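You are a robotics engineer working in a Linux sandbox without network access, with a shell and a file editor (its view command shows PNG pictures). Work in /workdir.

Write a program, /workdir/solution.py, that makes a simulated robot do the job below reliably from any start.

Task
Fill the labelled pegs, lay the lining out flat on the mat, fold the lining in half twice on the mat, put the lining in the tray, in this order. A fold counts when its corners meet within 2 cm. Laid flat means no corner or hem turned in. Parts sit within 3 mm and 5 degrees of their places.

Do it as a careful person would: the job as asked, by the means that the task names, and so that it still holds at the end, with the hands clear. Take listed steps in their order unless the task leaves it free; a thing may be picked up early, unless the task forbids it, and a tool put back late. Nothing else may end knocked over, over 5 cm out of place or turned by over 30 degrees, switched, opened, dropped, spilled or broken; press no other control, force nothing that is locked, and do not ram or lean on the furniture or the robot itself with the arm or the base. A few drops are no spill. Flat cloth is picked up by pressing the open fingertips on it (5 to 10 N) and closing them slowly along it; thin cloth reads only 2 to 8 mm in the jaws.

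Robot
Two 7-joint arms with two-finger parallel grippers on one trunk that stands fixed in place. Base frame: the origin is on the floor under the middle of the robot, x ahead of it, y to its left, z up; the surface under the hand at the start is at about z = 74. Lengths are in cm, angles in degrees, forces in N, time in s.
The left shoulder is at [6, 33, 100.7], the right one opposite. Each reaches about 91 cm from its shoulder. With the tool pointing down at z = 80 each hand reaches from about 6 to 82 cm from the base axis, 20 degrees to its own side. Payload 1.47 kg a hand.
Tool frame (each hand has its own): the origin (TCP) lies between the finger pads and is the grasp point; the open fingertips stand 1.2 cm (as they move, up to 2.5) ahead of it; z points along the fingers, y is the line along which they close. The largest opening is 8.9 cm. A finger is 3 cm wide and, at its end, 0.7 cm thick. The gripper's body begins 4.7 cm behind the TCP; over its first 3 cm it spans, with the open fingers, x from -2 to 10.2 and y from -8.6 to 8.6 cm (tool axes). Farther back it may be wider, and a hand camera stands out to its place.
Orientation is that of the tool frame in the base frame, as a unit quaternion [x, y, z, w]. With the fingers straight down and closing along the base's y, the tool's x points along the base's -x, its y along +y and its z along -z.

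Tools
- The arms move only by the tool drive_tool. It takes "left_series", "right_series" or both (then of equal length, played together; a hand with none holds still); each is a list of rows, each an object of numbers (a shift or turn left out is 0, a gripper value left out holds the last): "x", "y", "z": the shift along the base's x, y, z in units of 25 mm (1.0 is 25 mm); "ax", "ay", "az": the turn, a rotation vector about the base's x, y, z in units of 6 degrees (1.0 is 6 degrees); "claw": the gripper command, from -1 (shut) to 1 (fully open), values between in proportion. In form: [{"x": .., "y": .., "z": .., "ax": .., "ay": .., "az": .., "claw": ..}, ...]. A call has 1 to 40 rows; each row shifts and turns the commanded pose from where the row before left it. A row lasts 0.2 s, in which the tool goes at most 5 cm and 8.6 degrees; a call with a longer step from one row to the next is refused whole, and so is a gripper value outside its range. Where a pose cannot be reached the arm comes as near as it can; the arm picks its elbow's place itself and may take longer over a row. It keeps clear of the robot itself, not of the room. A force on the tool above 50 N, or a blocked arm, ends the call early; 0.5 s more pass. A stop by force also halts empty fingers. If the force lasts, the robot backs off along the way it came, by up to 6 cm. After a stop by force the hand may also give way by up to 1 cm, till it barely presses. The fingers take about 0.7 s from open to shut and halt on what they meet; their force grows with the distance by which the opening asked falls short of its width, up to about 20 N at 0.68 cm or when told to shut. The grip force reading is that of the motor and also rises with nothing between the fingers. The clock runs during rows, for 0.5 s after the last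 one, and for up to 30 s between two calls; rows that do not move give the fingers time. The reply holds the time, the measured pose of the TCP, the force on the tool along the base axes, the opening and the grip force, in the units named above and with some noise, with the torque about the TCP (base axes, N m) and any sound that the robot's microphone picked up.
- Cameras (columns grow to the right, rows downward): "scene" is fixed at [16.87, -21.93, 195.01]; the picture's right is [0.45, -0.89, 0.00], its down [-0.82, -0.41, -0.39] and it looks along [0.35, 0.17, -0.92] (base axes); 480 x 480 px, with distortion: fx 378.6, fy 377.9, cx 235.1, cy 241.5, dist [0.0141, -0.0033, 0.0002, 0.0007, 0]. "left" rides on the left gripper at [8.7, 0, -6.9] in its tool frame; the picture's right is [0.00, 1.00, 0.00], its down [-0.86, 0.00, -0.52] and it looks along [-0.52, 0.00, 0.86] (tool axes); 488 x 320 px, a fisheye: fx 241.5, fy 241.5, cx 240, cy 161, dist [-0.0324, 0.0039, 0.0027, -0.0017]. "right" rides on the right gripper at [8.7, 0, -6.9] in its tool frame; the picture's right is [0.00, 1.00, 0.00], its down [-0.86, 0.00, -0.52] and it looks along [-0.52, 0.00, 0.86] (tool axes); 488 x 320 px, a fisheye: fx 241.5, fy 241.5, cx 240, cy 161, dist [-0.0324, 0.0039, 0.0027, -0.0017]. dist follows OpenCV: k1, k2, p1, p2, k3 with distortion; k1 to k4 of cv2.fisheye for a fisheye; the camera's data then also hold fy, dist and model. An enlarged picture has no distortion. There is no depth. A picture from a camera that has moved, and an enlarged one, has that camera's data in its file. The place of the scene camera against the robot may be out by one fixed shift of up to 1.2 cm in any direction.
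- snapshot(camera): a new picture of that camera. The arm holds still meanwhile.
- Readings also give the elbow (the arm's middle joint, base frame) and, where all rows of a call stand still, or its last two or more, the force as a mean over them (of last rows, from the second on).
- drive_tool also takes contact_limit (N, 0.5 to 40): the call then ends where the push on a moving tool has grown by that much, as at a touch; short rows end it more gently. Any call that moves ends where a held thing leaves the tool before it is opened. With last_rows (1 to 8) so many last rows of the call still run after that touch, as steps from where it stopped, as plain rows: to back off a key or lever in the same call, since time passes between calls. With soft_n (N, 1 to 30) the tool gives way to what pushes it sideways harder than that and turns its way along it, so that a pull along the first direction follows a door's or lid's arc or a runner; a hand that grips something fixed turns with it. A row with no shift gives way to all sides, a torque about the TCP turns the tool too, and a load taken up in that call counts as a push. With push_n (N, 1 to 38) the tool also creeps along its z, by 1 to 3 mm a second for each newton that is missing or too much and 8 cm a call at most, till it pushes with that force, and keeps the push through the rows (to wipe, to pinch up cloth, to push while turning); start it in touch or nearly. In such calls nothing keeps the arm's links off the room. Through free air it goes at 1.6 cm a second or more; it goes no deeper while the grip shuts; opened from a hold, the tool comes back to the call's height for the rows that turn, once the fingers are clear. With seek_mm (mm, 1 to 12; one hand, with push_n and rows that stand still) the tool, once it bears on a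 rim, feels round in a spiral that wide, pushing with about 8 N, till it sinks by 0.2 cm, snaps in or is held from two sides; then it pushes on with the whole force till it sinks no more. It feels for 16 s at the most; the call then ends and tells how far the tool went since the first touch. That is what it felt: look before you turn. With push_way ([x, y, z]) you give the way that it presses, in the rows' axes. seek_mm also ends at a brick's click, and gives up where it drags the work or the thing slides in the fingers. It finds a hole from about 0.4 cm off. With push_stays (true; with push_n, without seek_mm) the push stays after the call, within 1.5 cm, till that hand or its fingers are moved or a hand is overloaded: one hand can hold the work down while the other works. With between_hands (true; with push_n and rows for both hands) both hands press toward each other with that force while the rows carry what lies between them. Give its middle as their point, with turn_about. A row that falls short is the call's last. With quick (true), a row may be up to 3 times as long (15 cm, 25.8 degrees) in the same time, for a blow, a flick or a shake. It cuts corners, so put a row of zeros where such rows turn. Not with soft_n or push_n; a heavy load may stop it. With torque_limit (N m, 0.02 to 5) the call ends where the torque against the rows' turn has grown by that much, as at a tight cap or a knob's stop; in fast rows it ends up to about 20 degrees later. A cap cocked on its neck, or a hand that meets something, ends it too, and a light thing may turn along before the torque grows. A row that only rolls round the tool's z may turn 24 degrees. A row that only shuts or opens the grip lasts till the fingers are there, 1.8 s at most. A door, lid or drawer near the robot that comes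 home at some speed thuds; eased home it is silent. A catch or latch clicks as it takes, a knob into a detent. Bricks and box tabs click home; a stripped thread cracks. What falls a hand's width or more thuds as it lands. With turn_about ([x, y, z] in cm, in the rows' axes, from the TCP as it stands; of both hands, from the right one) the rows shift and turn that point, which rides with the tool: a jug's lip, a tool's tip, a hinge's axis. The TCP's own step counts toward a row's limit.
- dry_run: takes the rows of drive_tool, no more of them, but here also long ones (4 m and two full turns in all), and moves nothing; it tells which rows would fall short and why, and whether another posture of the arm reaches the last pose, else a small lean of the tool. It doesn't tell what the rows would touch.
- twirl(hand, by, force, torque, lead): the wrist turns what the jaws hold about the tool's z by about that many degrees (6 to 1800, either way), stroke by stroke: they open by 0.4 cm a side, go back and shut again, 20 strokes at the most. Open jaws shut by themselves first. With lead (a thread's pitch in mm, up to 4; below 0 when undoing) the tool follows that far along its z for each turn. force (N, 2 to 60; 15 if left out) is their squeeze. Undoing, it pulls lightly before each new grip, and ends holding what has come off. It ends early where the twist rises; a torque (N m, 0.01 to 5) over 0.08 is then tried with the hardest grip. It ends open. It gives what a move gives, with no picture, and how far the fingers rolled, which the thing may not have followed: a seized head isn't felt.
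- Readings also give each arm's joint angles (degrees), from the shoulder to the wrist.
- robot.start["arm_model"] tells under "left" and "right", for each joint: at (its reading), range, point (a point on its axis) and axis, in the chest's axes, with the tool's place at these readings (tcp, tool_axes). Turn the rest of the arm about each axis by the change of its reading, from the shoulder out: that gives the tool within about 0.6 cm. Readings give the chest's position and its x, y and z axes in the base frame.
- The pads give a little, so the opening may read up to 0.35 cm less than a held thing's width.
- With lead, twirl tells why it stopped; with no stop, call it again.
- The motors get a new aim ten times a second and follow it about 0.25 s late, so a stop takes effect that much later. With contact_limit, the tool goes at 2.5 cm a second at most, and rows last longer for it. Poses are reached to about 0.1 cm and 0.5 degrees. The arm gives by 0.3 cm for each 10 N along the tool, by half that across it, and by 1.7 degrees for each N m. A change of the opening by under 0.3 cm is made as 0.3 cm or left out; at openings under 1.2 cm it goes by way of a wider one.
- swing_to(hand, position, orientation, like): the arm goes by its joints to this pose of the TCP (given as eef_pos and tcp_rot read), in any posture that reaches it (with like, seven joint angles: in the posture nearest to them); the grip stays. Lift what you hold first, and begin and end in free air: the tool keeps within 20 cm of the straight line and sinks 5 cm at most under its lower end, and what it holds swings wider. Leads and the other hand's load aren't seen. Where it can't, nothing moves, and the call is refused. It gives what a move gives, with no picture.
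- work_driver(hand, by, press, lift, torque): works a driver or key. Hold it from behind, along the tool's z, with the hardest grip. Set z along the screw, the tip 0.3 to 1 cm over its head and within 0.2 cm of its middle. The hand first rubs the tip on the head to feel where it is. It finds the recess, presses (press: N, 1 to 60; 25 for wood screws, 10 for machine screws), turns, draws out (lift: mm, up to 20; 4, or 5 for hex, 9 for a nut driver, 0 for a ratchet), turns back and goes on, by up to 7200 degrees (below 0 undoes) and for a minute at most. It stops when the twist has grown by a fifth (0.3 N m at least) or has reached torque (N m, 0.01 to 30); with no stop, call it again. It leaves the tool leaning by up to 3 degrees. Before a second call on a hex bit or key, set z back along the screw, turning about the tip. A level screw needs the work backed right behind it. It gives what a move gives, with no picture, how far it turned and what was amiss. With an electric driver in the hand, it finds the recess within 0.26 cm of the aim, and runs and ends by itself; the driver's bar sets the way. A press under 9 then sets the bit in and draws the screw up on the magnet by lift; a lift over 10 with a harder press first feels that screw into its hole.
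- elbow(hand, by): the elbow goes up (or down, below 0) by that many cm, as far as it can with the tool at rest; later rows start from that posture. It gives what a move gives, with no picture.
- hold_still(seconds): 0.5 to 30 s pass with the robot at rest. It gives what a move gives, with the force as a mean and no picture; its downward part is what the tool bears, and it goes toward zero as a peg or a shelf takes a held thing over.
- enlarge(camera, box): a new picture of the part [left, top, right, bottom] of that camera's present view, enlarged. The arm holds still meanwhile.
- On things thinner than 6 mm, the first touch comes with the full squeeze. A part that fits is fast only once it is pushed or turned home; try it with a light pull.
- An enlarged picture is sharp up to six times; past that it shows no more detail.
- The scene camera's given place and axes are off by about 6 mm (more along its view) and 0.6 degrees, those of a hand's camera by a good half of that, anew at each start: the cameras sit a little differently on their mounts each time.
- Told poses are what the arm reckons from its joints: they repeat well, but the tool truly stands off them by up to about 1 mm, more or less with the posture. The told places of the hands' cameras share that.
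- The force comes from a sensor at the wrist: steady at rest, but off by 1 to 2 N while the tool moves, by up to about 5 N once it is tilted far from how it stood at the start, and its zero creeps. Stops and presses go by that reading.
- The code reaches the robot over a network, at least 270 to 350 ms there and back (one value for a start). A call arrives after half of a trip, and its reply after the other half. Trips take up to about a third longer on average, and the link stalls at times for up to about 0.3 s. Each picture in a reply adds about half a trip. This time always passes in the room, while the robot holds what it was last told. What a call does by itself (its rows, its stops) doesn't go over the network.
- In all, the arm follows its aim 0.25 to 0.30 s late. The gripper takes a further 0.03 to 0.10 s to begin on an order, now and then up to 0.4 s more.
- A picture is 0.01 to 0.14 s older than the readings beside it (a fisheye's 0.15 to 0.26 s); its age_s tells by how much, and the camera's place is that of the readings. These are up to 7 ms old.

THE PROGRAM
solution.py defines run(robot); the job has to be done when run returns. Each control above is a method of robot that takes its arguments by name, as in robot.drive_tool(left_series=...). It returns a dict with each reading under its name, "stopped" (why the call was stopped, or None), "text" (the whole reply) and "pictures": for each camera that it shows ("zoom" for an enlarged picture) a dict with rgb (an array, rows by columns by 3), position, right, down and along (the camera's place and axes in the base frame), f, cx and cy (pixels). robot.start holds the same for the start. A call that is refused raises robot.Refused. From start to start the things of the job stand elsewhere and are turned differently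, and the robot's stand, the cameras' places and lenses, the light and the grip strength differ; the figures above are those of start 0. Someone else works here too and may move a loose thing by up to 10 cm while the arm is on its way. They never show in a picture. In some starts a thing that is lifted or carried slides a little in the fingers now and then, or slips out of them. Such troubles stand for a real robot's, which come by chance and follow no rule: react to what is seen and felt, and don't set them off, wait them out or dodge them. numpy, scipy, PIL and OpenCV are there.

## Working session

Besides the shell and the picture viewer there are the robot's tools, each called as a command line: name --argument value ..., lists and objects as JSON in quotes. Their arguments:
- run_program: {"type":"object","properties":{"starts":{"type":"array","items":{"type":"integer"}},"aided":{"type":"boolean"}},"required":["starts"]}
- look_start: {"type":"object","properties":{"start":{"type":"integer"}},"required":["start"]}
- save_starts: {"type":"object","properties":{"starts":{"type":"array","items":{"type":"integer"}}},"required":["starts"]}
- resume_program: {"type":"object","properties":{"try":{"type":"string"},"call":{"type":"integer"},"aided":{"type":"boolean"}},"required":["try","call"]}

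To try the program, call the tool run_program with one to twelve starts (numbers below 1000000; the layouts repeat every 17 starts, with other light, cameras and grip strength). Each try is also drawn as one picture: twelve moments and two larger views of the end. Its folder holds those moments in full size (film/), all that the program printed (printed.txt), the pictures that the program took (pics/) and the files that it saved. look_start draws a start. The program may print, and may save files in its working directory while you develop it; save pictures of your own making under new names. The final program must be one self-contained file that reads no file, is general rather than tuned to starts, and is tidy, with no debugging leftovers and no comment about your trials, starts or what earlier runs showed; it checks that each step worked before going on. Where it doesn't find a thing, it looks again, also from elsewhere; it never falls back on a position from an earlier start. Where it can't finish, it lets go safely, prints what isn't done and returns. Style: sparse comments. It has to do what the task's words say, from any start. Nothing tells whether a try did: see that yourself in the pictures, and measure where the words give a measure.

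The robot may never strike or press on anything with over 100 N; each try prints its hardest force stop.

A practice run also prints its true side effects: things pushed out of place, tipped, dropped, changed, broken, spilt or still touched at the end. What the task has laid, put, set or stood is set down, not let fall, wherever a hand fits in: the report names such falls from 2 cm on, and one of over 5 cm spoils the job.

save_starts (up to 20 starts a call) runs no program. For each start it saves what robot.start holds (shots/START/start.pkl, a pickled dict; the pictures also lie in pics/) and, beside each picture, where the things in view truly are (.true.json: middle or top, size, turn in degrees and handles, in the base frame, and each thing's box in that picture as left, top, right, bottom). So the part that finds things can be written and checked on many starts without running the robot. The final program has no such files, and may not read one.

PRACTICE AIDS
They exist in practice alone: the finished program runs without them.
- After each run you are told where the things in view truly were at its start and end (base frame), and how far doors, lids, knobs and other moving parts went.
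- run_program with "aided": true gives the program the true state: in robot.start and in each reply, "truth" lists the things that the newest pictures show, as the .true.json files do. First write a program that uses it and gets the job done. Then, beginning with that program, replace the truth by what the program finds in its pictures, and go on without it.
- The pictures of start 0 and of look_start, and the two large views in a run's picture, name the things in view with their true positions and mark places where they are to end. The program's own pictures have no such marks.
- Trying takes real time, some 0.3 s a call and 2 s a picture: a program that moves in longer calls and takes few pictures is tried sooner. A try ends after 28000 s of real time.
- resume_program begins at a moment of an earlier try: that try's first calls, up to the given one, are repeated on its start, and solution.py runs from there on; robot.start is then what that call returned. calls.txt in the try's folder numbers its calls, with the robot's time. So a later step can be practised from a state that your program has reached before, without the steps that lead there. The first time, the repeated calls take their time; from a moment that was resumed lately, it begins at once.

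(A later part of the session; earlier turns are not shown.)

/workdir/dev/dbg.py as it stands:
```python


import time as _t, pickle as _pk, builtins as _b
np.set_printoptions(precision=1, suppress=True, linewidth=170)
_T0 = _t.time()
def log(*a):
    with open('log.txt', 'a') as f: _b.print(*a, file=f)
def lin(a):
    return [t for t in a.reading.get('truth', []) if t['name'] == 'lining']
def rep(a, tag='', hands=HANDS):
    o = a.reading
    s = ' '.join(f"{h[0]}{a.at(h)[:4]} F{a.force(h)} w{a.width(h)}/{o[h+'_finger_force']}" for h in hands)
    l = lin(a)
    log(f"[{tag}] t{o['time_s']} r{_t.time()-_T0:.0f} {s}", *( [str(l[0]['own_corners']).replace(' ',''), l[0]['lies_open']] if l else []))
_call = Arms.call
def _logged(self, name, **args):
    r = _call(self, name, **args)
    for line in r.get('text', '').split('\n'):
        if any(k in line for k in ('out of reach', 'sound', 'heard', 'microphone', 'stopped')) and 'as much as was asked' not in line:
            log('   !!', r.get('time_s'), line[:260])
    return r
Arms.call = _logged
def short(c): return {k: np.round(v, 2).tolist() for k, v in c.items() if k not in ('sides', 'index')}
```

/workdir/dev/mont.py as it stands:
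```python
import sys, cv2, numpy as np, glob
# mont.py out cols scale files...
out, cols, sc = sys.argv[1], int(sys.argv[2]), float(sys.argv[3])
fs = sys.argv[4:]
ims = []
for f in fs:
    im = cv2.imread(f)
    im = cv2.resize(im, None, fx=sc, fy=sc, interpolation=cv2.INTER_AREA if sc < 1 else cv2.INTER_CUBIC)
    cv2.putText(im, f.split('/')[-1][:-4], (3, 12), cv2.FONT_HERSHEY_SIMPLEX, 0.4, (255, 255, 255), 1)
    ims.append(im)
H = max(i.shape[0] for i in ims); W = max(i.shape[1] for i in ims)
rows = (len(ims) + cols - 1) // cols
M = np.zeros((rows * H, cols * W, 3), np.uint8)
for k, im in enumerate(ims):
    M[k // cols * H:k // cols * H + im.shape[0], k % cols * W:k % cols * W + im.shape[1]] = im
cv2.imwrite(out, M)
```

View /workdir/tmp/m.png

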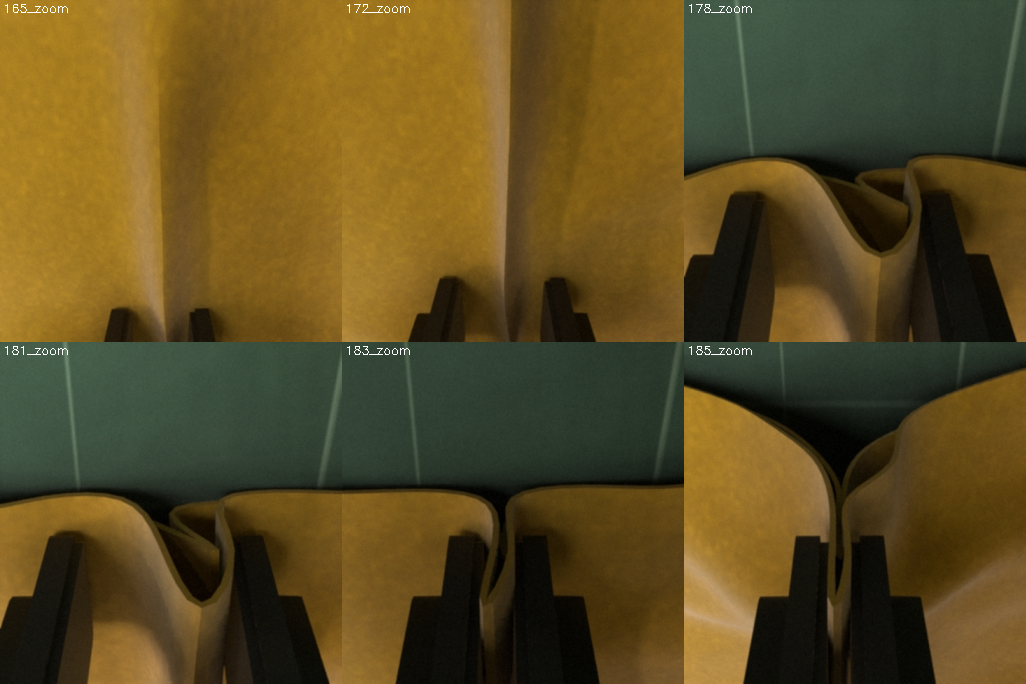

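```bash
cd /workdir; ls dev runs | head -100
```

```text
dev:
base0.py
build.sh
dbg.py
e1.py
e10.py
e11.py
e12.py
e13.py
e14.py
e15.py
e2.py
e3.py
e4.py
e5.py
e6.py
e7.py
e8.py
e9.py
last.sh
lib3.py
lib5.py
mont.py
p1_core.py
p2_clothsee.py
t1.py

runs:
002_start0
003_start0
004_start0
005_start0
006_start0
007_start0
008_start3
008_start4
008_start7
008_start8
009_start15
009_start3
009_start4
009_start5
009_start7
009_start8
010_start3
011_start3
012_start3
013_start3
014_start3
015_start3
016_start3
017_start3
018_start3
019_start3
020_start3
021_start3
022_start3
023_start3
024_start3
025_start3
026_start3
027_start3
028_start3
029_start3
030_start3
031_start3
032_start3
```

```bash
cd /workdir/dev; cat build.sh; cat p1_core.py; cat p2_clothsee.py
```

```text
#!/bin/bash
cd /workdir/dev; cat p1_core.py p2_clothsee.py dbg.py lib3.py lib5.py "$@" > ../solution.py; python3 -m py_compile ../solution.py
"""Fill the tray's pegs, lay the lining flat, fold it twice and put it in the tray.

Lengths are in cm and angles in degrees, in the base frame. A hand's pose is
[x, y, z, yaw, lean x, lean y]: the lean is the way in which the fingers tilt from straight down.
"""
import cv2
import numpy as np
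from scipy import ndimage, optimize
from scipy.spatial.transform import Rotation

HANDS = ("left", "right")
OTHER = {"left": "right", "right": "left"}
SIDE = {"left": 1.0, "right": -1.0}
SHOULDER = {"left": np.array([6.0, 33.0, 100.7]), "right": np.array([6.0, -33.0, 100.7])}
DOWN = np.diag([-1.0, 1.0, -1.0])
FULL_OPEN = 8.9
TABLE = 74.0


class Failed(Exception):
    """A step that could not be done."""


def heading(angle):
    return np.array([np.cos(np.radians(angle)), np.sin(np.radians(angle))])


def bearing(v):
    return float(np.degrees(np.arctan2(v[1], v[0])))


def wrap(angle, period=360.0):
    return (angle + period / 2) % period - period / 2


def length(v):
    return float(np.linalg.norm(v))


def unit(v):
    return np.asarray(v, float) / max(length(v), 1e-9)


def left_of(v):
    return np.array([-v[1], v[0]])


def pose(xy, z, yaw=0.0, lean=(0.0, 0.0)):
    return np.array([xy[0], xy[1], z, yaw, lean[0], lean[1]], float)


def raised(p, dz):
    return p + [0, 0, dz, 0, 0, 0]


def axes_of(p):
    tilt = Rotation.from_rotvec([p[5], -p[4], 0.0], degrees=True)
    return (tilt * Rotation.from_euler("z", p[3], degrees=True)).as_matrix() @ DOWN


def middle_yaw(hand, xy):
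    """The yaw at which the wrist's last joint is in the middle of its range."""
    return bearing(np.asarray(xy)[:2] - SHOULDER[hand][:2]) + 180.0 * SIDE[hand]


def yaw_choices(hand, xy, yaw, period=180.0, span=170.0):
    mid = middle_yaw(hand, xy)
    base = mid + wrap(yaw - mid, period)
    return [base + k * period for k in range(-4, 5) if abs(base + k * period - mid) <= span]


def spare_reach(hand, p):
    """By how much the arm could stretch farther at this pose."""
    along = axes_of(p)[:, 2]
    v = p[:3] - 24.7 * along - SHOULDER[hand]
    axial = float(v @ along)
    return 64.6 - float(np.hypot(axial, length(v - axial * along) - 7.6))


def claw_of(width):
    return float(np.clip(2 * width / FULL_OPEN - 1, -1, 1))


class Arms:
    """The robot's two arms, moved by poses."""

    def __init__(self, robot):
        self.robot = robot
        self.reading = robot.start

    def call(self, name, **args):
        reply = getattr(self.robot, name)(**args)
        if "left_eef_pos" in reply:
            self.reading = reply
        return reply

    def at(self, hand):
        place = np.array(self.reading[hand + "_eef_pos"], float)
        axes = Rotation.from_quat(self.reading[hand + "_tcp_rot"]).as_matrix()
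        along = axes[:, 2]
        lean = unit(along[:2]) * np.degrees(np.arctan2(length(along[:2]), -along[2]))
        level = Rotation.from_rotvec([-lean[1], lean[0], 0.0], degrees=True).as_matrix() @ axes @ DOWN
        guess = middle_yaw(hand, place) + SIDE[hand] * self.reading[hand + "_joint angles"][6]
        return pose(place, place[2], guess + wrap(bearing(level[:, 0]) - guess), lean)

    def width(self, hand):
        return float(self.reading[hand + "_grip_width"])

    def force(self, hand):
        return np.array(self.reading.get(hand + "_mean force", self.reading[hand + "_wrist_force"]), float)

    def rows(self, stops, step=4.5, turn=8.0, widths=None):
        """Rows that take the hands through these stops, each a dict of hand and pose."""
        now = {hand: self.at(hand) for stop in stops for hand in stop}
        series = {hand: [] for hand in now}
        for stop in stops:
            spans = {hand: stop.get(hand, now[hand]) - now[hand] for hand in now}
            count = max(max(length(d[:3]) / step, length(d[3:]) / turn) for d in spans.values())
            count = max(1, int(np.ceil(count)))
            for hand, span in spans.items():
                for _ in range(count):
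                    after = now[hand] + span / count
                    spin = Rotation.from_matrix(axes_of(after) @ axes_of(now[hand]).T).as_rotvec(degrees=True)
                    values = np.r_[span[:3] / count / 2.5, spin / 6.0]
                    series[hand].append(dict(zip(("x", "y", "z", "ax", "ay", "az"), map(float, values))))
                    now[hand] = after
        for hand, width in (widths or {}).items():
            series[hand][0]["claw"] = claw_of(width)
        return series

    def play(self, series, **options):
        count = len(next(iter(series.values())))
        for first in range(0, count, 40):
            part = {hand + "_series": rows[first:first + 40] for hand, rows in series.items()}
            reply = self.call("drive_tool", **part, **options)
            if reply["stopped"]:
                break
        return reply

    def go(self, *stops, step=4.5, turn=8.0, widths=None, **options):
        return self.play(self.rows(stops, step, turn, widths), **options)

    def move(self, hand, *poses, width=None, **options):
        return self.go(*({hand: p} for p in poses), widths=None if width is None else {hand: width}, **options)

    def grip(self, widths, count=1, **options):
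        """Take the jaws to these widths, evenly over so many rows."""
        series = {hand: [{"claw": claw_of(w)} for w in np.linspace(self.width(hand), width, count + 1)[1:]] + [{}]
                  for hand, width in widths.items()}
        return self.play(series, **options)

    def snap(self, camera):
        return self.call("snapshot", camera=camera)["pictures"][camera]


# ---------------------------------------------------------------- pictures

def frame_of(picture):
    return np.array([picture["right"], picture["down"], picture["along"]], float)


def project(picture, points):
    """Pixels of points in the base frame."""
    local = (np.asarray(points, float) - picture["position"]) @ frame_of(picture).T
    radius = np.maximum(np.hypot(local[..., 0], local[..., 1]), 1e-9)
    if picture.get("model") == "fisheye":
        angle = np.minimum(np.arctan2(radius, local[..., 2]), 1.5)
        scale = angle * np.polyval(np.r_[picture["dist"][::-1], 1.0], angle ** 2) / radius
    else:
        scale = 1.0 / np.maximum(local[..., 2], 1e-3)
    return local[..., :2] * scale[..., None] * [picture["f"], picture.get("fy", picture["f"])] + [
        picture["cx"], picture["cy"]]


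def rays(picture, pixels):
    """Unit directions in the base frame through these pixels."""
    flat = (np.asarray(pixels, float) - [picture["cx"], picture["cy"]]) / [
        picture["f"], picture.get("fy", picture["f"])]
    radius = np.maximum(np.linalg.norm(flat, axis=-1, keepdims=True), 1e-9)
    angle = np.arctan(radius)
    if picture.get("model") == "fisheye":
        angle = radius
        for _ in range(8):
            angle = radius / np.polyval(np.r_[picture["dist"][::-1], 1.0], angle ** 2)
    return np.concatenate([flat / radius * np.sin(angle), np.cos(angle)], -1) @ frame_of(picture)


def on_level(picture, pixels, z):
    way = rays(picture, pixels)
    return picture["position"] + way * (z - picture["position"][2]) / np.minimum(way[..., 2:], -1e-3)


MAT_COLOUR = np.array([72.0, 105.0, 91.0])


def balanced(rgb, gain=None):
    """The picture with each channel scaled so that the green mat has its usual colour, and that scale."""
    image = rgb.astype(np.float32)
    if gain is None:
        hsv = cv2.cvtColor(image / 255, cv2.COLOR_RGB2HSV)
        mat = (hsv[..., 0] > 85) & (hsv[..., 0] < 200) & (hsv[..., 1] > 0.15) & (hsv[..., 2] > 0.15)
        gain = MAT_COLOUR / np.median(image[mat], axis=0) if mat.mean() > 0.02 else np.ones(3)
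    return image * np.asarray(gain, np.float32), gain


def hsv_of(image):
    return cv2.cvtColor(np.maximum(image, 0).astype(np.float32) / 255, cv2.COLOR_RGB2HSV).transpose(2, 0, 1)


# ---------------------------------------------------------------- seeing the lining

SPACING = 0.2


def clear_of_gripper(shape):
    """The part of a hand camera's picture that the open gripper and the lens's rim leave free."""
    rows, cols = np.mgrid[:shape[0], :shape[1]]
    inside = (np.hypot(cols - 243.5, rows - 160) < 236) & (rows > 0)
    return inside & ((rows < 192) | ((abs(cols - 243.5) < 72) & (rows < 290)))


def lining_mask(image):
    hue, sat, val = hsv_of(cv2.GaussianBlur(image, (0, 0), 0.7))
    yellow = (hue > 36) & (hue < 75) & (val > 0.05)
    sure = cv2.morphologyEx((yellow & (sat > 0.56) & (val > 0.16)).astype(np.uint8), cv2.MORPH_OPEN, np.ones((3, 3)))
    likely = yellow & (sat > 0.30) & ((hue > 41) | (sat > 0.5))
    labels, _ = ndimage.label(likely)
    counts = np.bincount(labels[sure > 0], minlength=2)
    counts[0] = 0
    if counts.max() < 40:
        return np.zeros(image.shape[:2], bool)
    mask = cv2.morphologyEx((labels == counts.argmax()).astype(np.uint8), cv2.MORPH_CLOSE, np.ones((3, 3)))
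    return ndimage.binary_fill_holes(mask)


def resampled(ring):
    ring = np.vstack([ring, ring[:1]])
    run = np.r_[0, np.cumsum(np.linalg.norm(np.diff(ring, axis=0), axis=1))]
    marks = np.arange(0, run[-1], SPACING)
    return np.stack([np.interp(marks, run, ring[:, k]) for k in (0, 1)], 1)


class Outline:
    """The lining's outline in one picture, on the level of the table, counter-clockwise."""

    def __init__(self, picture):
        self.picture = picture
        self.mask = lining_mask(balanced(picture["rgb"])[0])
        if not self.mask.any():
            raise Failed("the lining is not in view")
        fine = cv2.resize(cv2.GaussianBlur(self.mask.astype(np.float32), (0, 0), 0.6), None, fx=3, fy=3) > 0.5
        ring = max(cv2.findContours(fine.astype(np.uint8), cv2.RETR_EXTERNAL, cv2.CHAIN_APPROX_NONE)[0], key=len)
        self.pixels = ndimage.gaussian_filter1d((ring[:, 0] - 1) / 3.0, 1.5, axis=0, mode="wrap")
        points = np.clip(on_level(picture, self.pixels, TABLE + 0.2)[:, :2], -150, 200)
        if cv2.contourArea(points.astype(np.float32), oriented=True) < 0:
            points = points[::-1]
        self.points = resampled(points)
        free = ndimage.binary_erosion(clear_of_gripper(self.mask.shape), iterations=2)
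        spots = self.pixel_of(self.points)
        self.seen = free[spots[:, 1], spots[:, 0]]
        moments = cv2.moments(self.points.astype(np.float32))
        self.area = moments["m00"]
        self.middle = np.array([moments["m10"], moments["m01"]]) / max(self.area, 1e-6)

    def pixel_of(self, points):
        spots = project(self.picture, np.c_[points, np.full(len(points), TABLE + 0.2)])
        return np.clip(np.round(spots), 0, np.array(self.mask.shape[::-1]) - 1).astype(int)

    def stretch(self, index, start, end):
        """The outline's points from so many cm after this point to so many."""
        steps = np.arange(round(start / SPACING), round(end / SPACING) + 1)
        return self.points[(index + steps) % len(self.points)]

    def corners(self, side=3.5):
        """Pointed places: dicts of tip, inward direction, opening angle and how crooked their sides are."""
        shift = round(2.0 / SPACING)
        ahead = np.roll(self.points, -shift, 0) - self.points
        behind = self.points - np.roll(self.points, shift, 0)
        turn = np.degrees(np.arctan2(behind[:, 0] * ahead[:, 1] - behind[:, 1] * ahead[:, 0], (ahead * behind).sum(1)))
        peaks = (turn == ndimage.maximum_filter1d(turn, 2 * shift + 1, mode="wrap")) & (turn > 28) & self.seen
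        found = []
        for index in np.flatnonzero(peaks):
            tip, lines, crooked = self.points[index], [], 0.0
            for part in (self.stretch(index, 0.8, side), self.stretch(index, -side, -0.8)):
                mean = part.mean(0)
                way = np.linalg.svd(part - mean, full_matrices=False)[2][0]
                lines.append((mean, way if way @ (mean - tip) > 0 else -way))
                crooked = max(crooked, float(np.std((part - mean) @ left_of(way))))
            (a, u), (b, v) = lines
            meet = a + u * np.linalg.lstsq(np.c_[u, -v], b - a, rcond=None)[0][0]
            found.append(dict(tip=meet if length(meet - tip) < 0.6 else tip, inward=unit(u + v), sides=(u, v),
                              angle=float(np.degrees(np.arccos(np.clip(u @ v, -1, 1)))), crooked=crooked,
                              blunt=length(meet - tip), index=index))
        return found
```

```bash
cd /workdir/dev; cat dbg.py; cat lib3.py; cat lib5.py; echo ------; cat e3.py; echo -----; cat e15.py
```

```text
import time as _t, pickle as _pk, builtins as _b
np.set_printoptions(precision=1, suppress=True, linewidth=170)
_T0 = _t.time()
def log(*a):
    with open('log.txt', 'a') as f: _b.print(*a, file=f)
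def lin(a):
    return [t for t in a.reading.get('truth', []) if t['name'] == 'lining']
def rep(a, tag='', hands=HANDS):
    o = a.reading
    s = ' '.join(f"{h[0]}{a.at(h)[:4]} F{a.force(h)} w{a.width(h)}/{o[h+'_finger_force']}" for h in hands)
    l = lin(a)
    log(f"[{tag}] t{o['time_s']} r{_t.time()-_T0:.0f} {s}", *( [str(l[0]['own_corners']).replace(' ',''), l[0]['lies_open']] if l else []))
_call = Arms.call
def _logged(self, name, **args):
    r = _call(self, name, **args)
    for line in r.get('text', '').split('\n'):
        if any(k in line for k in ('out of reach', 'sound', 'heard', 'microphone', 'stopped')) and 'as much as was asked' not in line:
            log('   !!', r.get('time_s'), line[:260])
    return r
Arms.call = _logged
def short(c): return {k: np.round(v, 2).tolist() for k, v in c.items() if k not in ('sides', 'index')}

OFF = {}
def pinch(a, hand, c, inset=2.3, width=3.0, push=7.0, count=6, final=None):
    xy = c['tip'] + inset * c['inward']
    b = bearing(c['inward'])
    ch = yaw_choices(hand, xy, b + 90)
    if final is None: final = b
    yaw = min(ch, key=lambda y: abs(y + wrap(final - b) - SIDE[hand] * 50))
    OFF[hand] = wrap(yaw - b)
    top = pose(xy, max(84, min(a.at(hand)[2], 88)), yaw)
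    a.move(hand, top, pose(xy, 77.4, yaw), width=width)
    a.move(hand, pose(xy, 75.0, yaw), step=0.5, contact_limit=3)
    a.play({hand: [{}] + [{"claw": claw_of(w)} for w in np.linspace(width, 0, count + 1)[1:]] + [{}]}, push_n=push)
    rep(a, 'pinched', [hand])

def facing(a, hand, xy, way):
    return min(yaw_choices(hand, xy, way + OFF[hand], 360, 178) or [a.at(hand)[3]], key=lambda y: abs(y - a.at(hand)[3]))

def view(a, hand, xy, z=108):
    yaw = middle_yaw(hand, xy) - SIDE[hand] * 165
    yaw = max(yaw, 0) if hand == 'left' else min(yaw, 0)
    a.move(hand, pose(xy, z, yaw, -16 * heading(yaw)), width=FULL_OPEN)
    return Outline(a.snap(hand))

def hang_trail(a, hand):
    s = SIDE[hand]; o = OTHER[hand]
    p = a.at(hand)
    yaw = facing(a, hand, [44, s * 15], -90 * s)
    a.go({hand: raised(p, 25), o: pose([30, -s * 40], 100, -s * 20, [0, s * 35])},
         {hand: pose([44, s * 5], 127, yaw, [15, -s * 10])}, {hand: pose([44, -s * 8], 127, yaw, [20, -s * 25])}, widths={o: FULL_OPEN}, step=3.5)
    a.call('hold_still', seconds=1)
    rep(a, 'hang')
    pic = a.snap(o)
    m = lining_mask(balanced(pic['rgb'])[0])
    v, u = np.nonzero(m)
    d = rays(pic, np.c_[u, v]); top = a.at(hand)[:3]
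    n = unit((top - pic['position'])[:2])
    t = ((top - pic['position'])[:2] @ n) / (d[:, :2] @ n)
    low = np.percentile(pic['position'][2] + t * d[:, 2], 0.1)
    L = top[2] - 2.3 - low
    log('length', L)
    z0 = min(127, TABLE + L + 2.3 + 4)
    drop = min(29, z0 - 82)
    a.go({hand: pose([44, -s * 8], z0, yaw, [20, -s * 25])},
         {hand: pose([44, s * (-8 + drop / 0.68)], z0 - drop, yaw)}, step=3)
    rep(a, 'trailed')
    return L

def pair(a, mid, gap, z, spread):
    out = {}
    for h in HANDS:
        xy = np.array(mid) + [0, SIDE[h] * gap / 2]
        out[h] = pose(xy, z, facing(a, h, xy, -SIDE[h] * 90 + SIDE[h] * spread))
    return out

def stretch(a, mid, z, spread):
    gap = length(a.at('left')[:3] - a.at('right')[:3]) - 2
    a.go({h: raised(a.at(h), 4) for h in HANDS}, pair(a, mid, gap, z, spread), step=3)
    rep(a, 'up')
    a.go(pair(a, mid, 52, z, spread), step=0.5, contact_limit=4)
    rep(a, 'taut')
    return length(a.at('left')[:3] - a.at('right')[:3])

def pin(a, hand, xy, yaw, width, push=7.0, count=4):
    a.move(hand, pose(xy, min(a.at(hand)[2], 88), yaw), pose(xy, 77.2, yaw), width=width)
    a.move(hand, pose(xy, 75.0, yaw), step=0.5, contact_limit=3)
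    a.play({hand: [{}] + [{"claw": claw_of(w)} for w in np.linspace(width, 0, count + 1)[1:]] + [{}]}, push_n=push)
def trial(a, hand, k, inw, rel, ins, side, w, push=7.0, count=4, zoom=True):
    tip=np.array(lin(a)[0]['own_corners'][k][:2])
    cl=heading(bearing(inw)+rel)
    other=left_of(cl)*np.sign(left_of(cl)@inw+1e-6)
    xy=tip+ins*cl+side*other
    yaw=min(yaw_choices(hand,xy,bearing(cl)+90),key=lambda y:abs(y-a.at(hand)[3]))
    pin(a,hand,xy,yaw,w,push,count)
    w0=a.width(hand); p=a.at(hand)
    if zoom: a.call('enlarge',camera=hand,box=[130,110,360,290])
    a.move(hand,raised(p,4),step=2)
    c1=np.array(lin(a)[0]['own_corners'][k])-a.at(hand)[:3]; w1=a.width(hand)
    a.move(hand,raised(p,0.1),step=2)
    a.grip({hand:w},2)
    a.move(hand,raised(p,5))
    c2=np.array(lin(a)[0]['own_corners'][k])
    if zoom: a.call('enlarge',camera=hand,box=[130,70,360,250])
    log(f'k{k} rel{rel} ins{ins} side{side} w{w}: grip {w0} {w1} corner rel tcp {c1} after {c2-[*tip,74.1]} t{a.reading["time_s"]} r{_t.time()-_T0:.0f}')

def K(a):
    return np.array(lin(a)[0]['own_corners'])
def near_yaw(a, hand, xy, yaw, period=180):
    return min(yaw_choices(hand, xy, yaw, period), key=lambda y: abs(y - a.at(hand)[3]))
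def land(a, spots, widths, z=77.2):
    """spots: hand -> pose (z ignored)"""
    up = {h: np.r_[p[:2], max(82, min(a.at(h)[2], 88)), p[3:]] for h, p in spots.items()}
    a.go(up, {h: np.r_[p[:2], z, p[3:]] for h, p in spots.items()}, widths=widths)
def shift(a, ds, n, push=None, pre=0, **kw):
    ser = {h: [{} for _ in range(pre)] + [dict(x=d[0] / n / 2.5, y=d[1] / n / 2.5, z=(d[2] if len(d) > 2 else 0) / n / 2.5) for _ in range(n)] for h, d in ds.items()}
    if push: kw['push_n'] = push
    return a.play(ser, **kw)
def lift(a, hands, dz=5, **kw):
    return a.go({h: raised(a.at(h), dz) for h in hands}, **kw)
def over(a, hand='right', xy=(42, -8), z=112, park=True):
    o = OTHER[hand]
    st = {hand: pose(xy, z, 0, [-16, 0])}
    if park: st[o] = pose([35, SIDE[o] * 38], 100, SIDE[o] * 20)
    a.go(st, widths={hand: FULL_OPEN})
    a.call('enlarge', camera=hand, box=[130, 10, 360, 220])
    rep(a, 'over', [])
def done(n=1500):
    print(open('log.txt').read()[-n:])
def drag2(a, moves, yaws, push=4):
    land(a,{h:pose(m[0],0,yaws[h]) for h,m in moves.items()},{h:0 for h in moves},z=76.8)
    ds={h:np.array(m[1])-m[0] for h,m in moves.items()}
    n=int(max(length(d) for d in ds.values())/0.8)+1
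    shift(a,ds,n,push=push,pre=4)
    rep(a,'dragged',list(moves))
    lift(a,list(moves))
def ramp(ws):
    return [{"claw": claw_of(w)} for w in ws]
def tent(a, spots, W=6.4, end=2.6, push=8, z=76.4, zoom=None, low=None):
    hs=list(spots)
    land(a,spots,{h:W for h in hs},z=z)
    n=int(round((W-end)/0.95))
    a.play({h:[{}]*3+ramp(np.linspace(W,end,n+1)[1:]) for h in hs}, push_n=push)
    rep(a,'tent',hs); log(lin(a)[0]['top_z'])
    z0={h:a.at(h)[2] for h in hs}
    lift(a,hs,0.8)
    if low is not None:
        a.go({h:np.r_[a.at(h)[:2],z0[h]+low,a.at(h)[3:]] for h in hs})
    for h in (zoom or []): a.call('enlarge',camera=h,box=[150,70,340,280])
    a.grip({h:0 for h in hs},1)
    rep(a,'shut',hs); log(lin(a)[0]['top_z'])
def gaps(a):
    k=K(a); return np.round([length(k[i]-k[j]) for i,j in ((0,1),(2,3),(0,3),(1,2),(0,2),(1,3))],1)
------

OFF = {}
def pinch(a, hand, c, inset=2.3, width=3.0, push=7.0, count=6, final=None):
    xy = c['tip'] + inset * c['inward']
    b = bearing(c['inward'])
    ch = yaw_choices(hand, xy, b + 90)
    if final is None: final = b
    yaw = min(ch, key=lambda y: abs(y + wrap(final - b) - SIDE[hand] * 50))
    OFF[hand] = wrap(yaw - b)
    top = pose(xy, max(84, min(a.at(hand)[2], 88)), yaw)
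    a.move(hand, top, pose(xy, 77.4, yaw), width=width)
    a.move(hand, pose(xy, 75.0, yaw), step=0.5, contact_limit=3)
    a.play({hand: [{}] + [{"claw": claw_of(w)} for w in np.linspace(width, 0, count + 1)[1:]] + [{}]}, push_n=push)
    rep(a, 'pinched', [hand])

def facing(a, hand, xy, way):
    return min(yaw_choices(hand, xy, way + OFF[hand], 360, 178) or [a.at(hand)[3]], key=lambda y: abs(y - a.at(hand)[3]))

def view(a, hand, xy, z=108):
    yaw = middle_yaw(hand, xy) - SIDE[hand] * 165
    yaw = max(yaw, 0) if hand == 'left' else min(yaw, 0)
    a.move(hand, pose(xy, z, yaw, -16 * heading(yaw)), width=FULL_OPEN)
    return Outline(a.snap(hand))

def hang_trail(a, hand):
    s = SIDE[hand]; o = OTHER[hand]
    p = a.at(hand)
    yaw = facing(a, hand, [44, s * 15], -90 * s)
    a.go({hand: raised(p, 25), o: pose([30, -s * 40], 100, -s * 20, [0, s * 35])},
         {hand: pose([44, s * 5], 127, yaw, [15, -s * 10])}, {hand: pose([44, -s * 8], 127, yaw, [20, -s * 25])}, widths={o: FULL_OPEN}, step=3.5)
    a.call('hold_still', seconds=1)
    rep(a, 'hang')
    pic = a.snap(o)
    m = lining_mask(balanced(pic['rgb'])[0])
    v, u = np.nonzero(m)
    d = rays(pic, np.c_[u, v]); top = a.at(hand)[:3]
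    n = unit((top - pic['position'])[:2])
    t = ((top - pic['position'])[:2] @ n) / (d[:, :2] @ n)
    low = np.percentile(pic['position'][2] + t * d[:, 2], 0.1)
    L = top[2] - 2.3 - low
    log('length', L)
    z0 = min(127, TABLE + L + 2.3 + 4)
    drop = min(29, z0 - 82)
    a.go({hand: pose([44, -s * 8], z0, yaw, [20, -s * 25])},
         {hand: pose([44, s * (-8 + drop / 0.68)], z0 - drop, yaw)}, step=3)
    rep(a, 'trailed')
    return L

def pair(a, mid, gap, z, spread):
    out = {}
    for h in HANDS:
        xy = np.array(mid) + [0, SIDE[h] * gap / 2]
        out[h] = pose(xy, z, facing(a, h, xy, -SIDE[h] * 90 + SIDE[h] * spread))
    return out

def stretch(a, mid, z, spread):
    gap = length(a.at('left')[:3] - a.at('right')[:3]) - 2
    a.go({h: raised(a.at(h), 4) for h in HANDS}, pair(a, mid, gap, z, spread), step=3)
    rep(a, 'up')
    a.go(pair(a, mid, 52, z, spread), step=0.5, contact_limit=4)
    rep(a, 'taut')
    return length(a.at('left')[:3] - a.at('right')[:3])

def run(robot):
    a = Arms(robot)
    a.go({'left': pose([46, 28], 105, 10, [-16, 0]), 'right': pose([35, -35], 102, -10)})
    edge = [t for t in robot.start['truth'] if t['name'] == 'mat'][0]['top'][1] - 21.5
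    o = Outline(a.snap('left'))
    cs = [c for c in o.corners() if spare_reach('left', pose(c['tip'], 77)) > 3 and c['tip'][0] < 64]
    c = min(cs, key=lambda c: abs(c['angle'] - 90) + 200 * c['crooked'])
    log(short(c))
    pinch(a, 'left', c, 2.5, 4.0, final=-90)
    hand = 'left'
    for k in range(4):
        L = hang_trail(a, hand)
        free = OTHER[hand]
        o = view(a, free, [42, -SIDE[hand] * 12], 100)
        h = a.at(hand)[:2]
        c = max(o.corners(), key=lambda c: (h - c['tip'])[1] * SIDE[hand])
        log(short(c))
        pinch(a, free, c, final=SIDE[hand] * 90)
        if L > 43 or k >= 1:
            break
        a.grip({hand: 5})
        hand = free
    yc = edge + 7 + 23
    gap = stretch(a, [28, yc], 105, 0) - 0.5
    log('gap', gap)
    a.snap('scene')
    a.go(pair(a, [54, yc], gap, 79, 0), step=2.5)
    a.grip({'left': 4})
    a.move('left', raised(a.at('left'), 8))
    o = view(a, 'left', [40, yc + 5], 100)
    rep(a, 'diag')
    A = a.at('right')[:2]
    for c in o.corners(): log(short(c), length(c['tip'] - A))
    c = min(o.corners(), key=lambda c: abs(length(c['tip'] - A) - 38) + 0.2 * abs(c['angle'] - 90))
    pinch(a, 'left', c, final=-45)
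    yc = edge + 21
    gap = stretch(a, [58, yc], 110, 45) - 0.5
    log('gap', gap)
    a.call('hold_still', seconds=1)
    a.snap('scene')
    a.go(pair(a, [40, yc], gap, 90, 45), pair(a, [27, yc], gap, 78, 45), pair(a, [25.5, yc], gap, 76.9, 45), step=2)
    rep(a, 'laid')
    a.grip({'left': 3, 'right': 3}, 3)
    a.go({h: raised(a.at(h), 6) for h in HANDS})
    a.move('left', pose([35, 35], 100, 20))
    o = view(a, 'right', [42, yc], 112)
    rep(a, 'flat')
    log(o.area)
    for c in o.corners(): log(short(c))
    print(open('log.txt').read()[-600:])
-----
def run(robot):
    a = Arms(robot)
    k0=K(a); k=k0[:,:2]
    mn,mf=k[3],k[0]
    u=unit(mf-mn); y=bearing(u); c=(mf+mn)/2
    a.go({'right':pose([41,-25],95,0),'left':pose([38,30],100,20)})
    h='right'
    def st(w,box=[175,110,315,250]):
        log(w,a.at(h)[2],a.width(h),a.reading[h+'_finger_force'],(K(a)-k0)[:,0],lin(a)[0]['top_z'])
        a.call('enlarge',camera='right',box=box)
    for d,W,E,box in ((17.5,4.6,2.2,[140,0,350,210]),(10,5.6,3.0,[140,20,350,230]),(2,5.6,3.0,[175,110,315,250])):
        p=pose(c-d*left_of(u),79.5,y-90)
        a.move(h,p,raised(p,-2.6),width=W)
        a.play({h:[{}]*3+ramp(np.linspace(W,E,4)[1:])}, push_n=10)
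        st(d,box)
        lift(a,[h],0.8)
        if d>3: a.grip({h:5.6}); lift(a,[h],2.5)
    st('eased')
    a.grip({h:0}); st('shut')
    lift(a,[h],5); st('lifted')
    done(3500)
```

```bash
cd /workdir/dev; cat e13.py; echo -----; cat e14.py; echo ----; cat e12.py; cat last.sh; cat ../runs/032_start3/log.txt; ls ../runs/032_start3/pics | tail -8
```

```text
def run(robot):
    a = Arms(robot)
    k=K(a)[:,:2]
    mn,mf=(k[2]+k[3])/2,(k[0]+k[1])/2
    u=unit(mf-mn); y=bearing(u)
    a.go({'left':pose([30,15],88,0),'right':pose([54,-20],88,0)})
    tent(a,{'left':pose(mn+3*u,0,y),'right':pose(mf-3*u,0,y)},zoom=HANDS)
    P={h:a.at(h) for h in HANDS}
    def S(dy,z,l=0): return {h:np.r_[p[0],p[1]+dy,z,p[3],0,l] for h,p in P.items()}
    a.go(S(0,85),S(16,97),step=2.5)
    rep(a,'up')
    a.go(S(16,95),S(9,93.5),S(1,88,10),S(-8,80,25),S(-11,78.3,25),step=2)
    rep(a,'down')
    a.grip({'left':3,'right':3},1)
    a.go(S(-13,82,25),S(-10,90,0),step=2)
    rep(a,'fold1',[]); log(gaps(a),lin(a)[0])
    a.move('left',pose([35,20],95,0))
    over(a)
    done(3500)
-----
def run(robot):
    a = Arms(robot)
    k=K(a)[:,:2]
    mn,mf=k[3],k[0]
    u=unit(mf-mn); y=bearing(u); c=(mf+mn)/2
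    a.go({'left':pose([41,12],90,270),'right':pose([41,-22],90,-270)})
    W=5.2
    land(a,{'left':pose(c-2.5*left_of(u),0,y+270),'right':pose(c-16.5*left_of(u),0,y-270)},{h:W for h in HANDS},z=76.8)
    a.play({h:[{}]*3+ramp(np.linspace(W,0,6)[1:]) for h in HANDS}, push_n=8)
    rep(a,'shut'); log(lin(a)[0]['top_z'])
    P={h:a.at(h) for h in HANDS}
    def S(dx,z,l=0): return {h:np.r_[p[0]+dx,p[1],z,p[3],l,0] for h,p in P.items()}
    a.go(S(0,85),S(-10,94),step=2.5)
    rep(a,'up')
    a.go(S(-10,91.5),S(-4,90),S(3,85),S(10,79),S(12,77.5),step=2)
    rep(a,'down')
    a.grip({'left':3,'right':3},1)
    a.go(S(12,86),step=2)
    rep(a,'fold2',[]); log(gaps(a),lin(a)[0])
    a.snap('left');a.snap('right')
    a.call('enlarge',camera='left',box=[150,70,340,280])
    done(3500)
----
PUSH,W=8,7.4
def run(robot):
    a = Arms(robot)
    k0=K(a); k=k0[:,:2]
    h='right'
    def st(t): log(t,a.width(h),a.reading[h+'_finger_force'],(K(a)-k0)[:,1],a.reading['time_s'],lin(a)[0]['top_z'])
    l,r=(k[0]+k[3])/2,(k[1]+k[2])/2
    u=unit(l-r); y=bearing(u)-90
    c=(l+r)/2-6.5*heading(y)
    land(a,{h:pose(c,0,y)},{h:W},z=76.4)
    a.play({h:[{}]*3+ramp(np.linspace(W,2.4,6)[1:])}, push_n=PUSH)
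    st('tent')
    lift(a,[h],0.8)
    p=a.at(h)
    def S(dy,z,l=0,dx=0): return np.r_[p[0]+dx,p[1]+dy,z,p[3],0,l]
    a.move(h,S(0,77.0))
    a.grip({h:0},1)
    st('shut')
    a.move(h,S(0,85),S(18,98),step=2.5)
    a.move('left',pose([45,45],95,20,[0,-45]))
    rep(a,'up',[h])
    a.snap('left')
    a.move(h,S(18,95),S(12,94),S(4,88),S(-4,80),S(-9,77.8),step=2)
    rep(a,'down',[h])
    a.grip({h:3},1)
    lift(a,[h],8)
    a.call('enlarge',camera='right',box=[120,30,370,280])
    rep(a,'released',[h]); log(lin(a)[0]['top_z'])
    a.move(h,S(-9,77.5),width=4)
    a.grip({h:0},1)
    rep(a,'regrip',[h])
    def T(y,z,l=0): return pose([39.2,y],z,0,[0,l])
    a.move(h,S(-7,84),T(-8,92),T(-14,95),step=2)
    rep(a,'hang',[h])
    a.move(h,T(-24,93),T(-36,88),T(-46,82),T(-50.5,79),step=2)
    rep(a,'tray',[h])
    a.grip({h:2.5},1)
    lift(a,[h],8)
    over(a,xy=(38,-36),z=105,park=False)
    log(lin(a)[0])
    done(3500)
#!/bin/bash
# last.sh run n cols scale : montage of last n pictures
cd /workdir; r=$(ls -d runs/$1* | head -1); python3 dev/mont.py tmp/m.png ${3:-2} ${4:-1} $(ls $r/pics/*.png | tail -${2:-4})
17.5 76.76 2.24 1.0 [-0.1 -0.1  0.2  0.1] 75.7
   !! 274.3 stopped in row 1 (right hand): the held thing left the tool; the commanded pose is now the measured one
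10 76.71 2.99 2.5 [-0.9 -0.7  1.3  1.3] 77.1
   !! 282.7 stopped in row 1 (right hand): the held thing left the tool; the commanded pose is now the measured one
2 76.76 3.08 2.6 [-2.4 -2.1  2.6  2.8] 77.4
eased 76.97 2.97 0.1 [-2.4 -2.1  2.6  2.8] 77.4
shut 77.22 0.59 13.4 [-3.4 -2.4  2.5  2.9] 77.7
lifted 82.04 0.4 22.2 [-6.1 -4.6  4.5  5.3] 82.4
178_zoom.json
178_zoom.png
181_zoom.json
181_zoom.png
183_zoom.json
183_zoom.png
185_zoom.json
185_zoom.png
```

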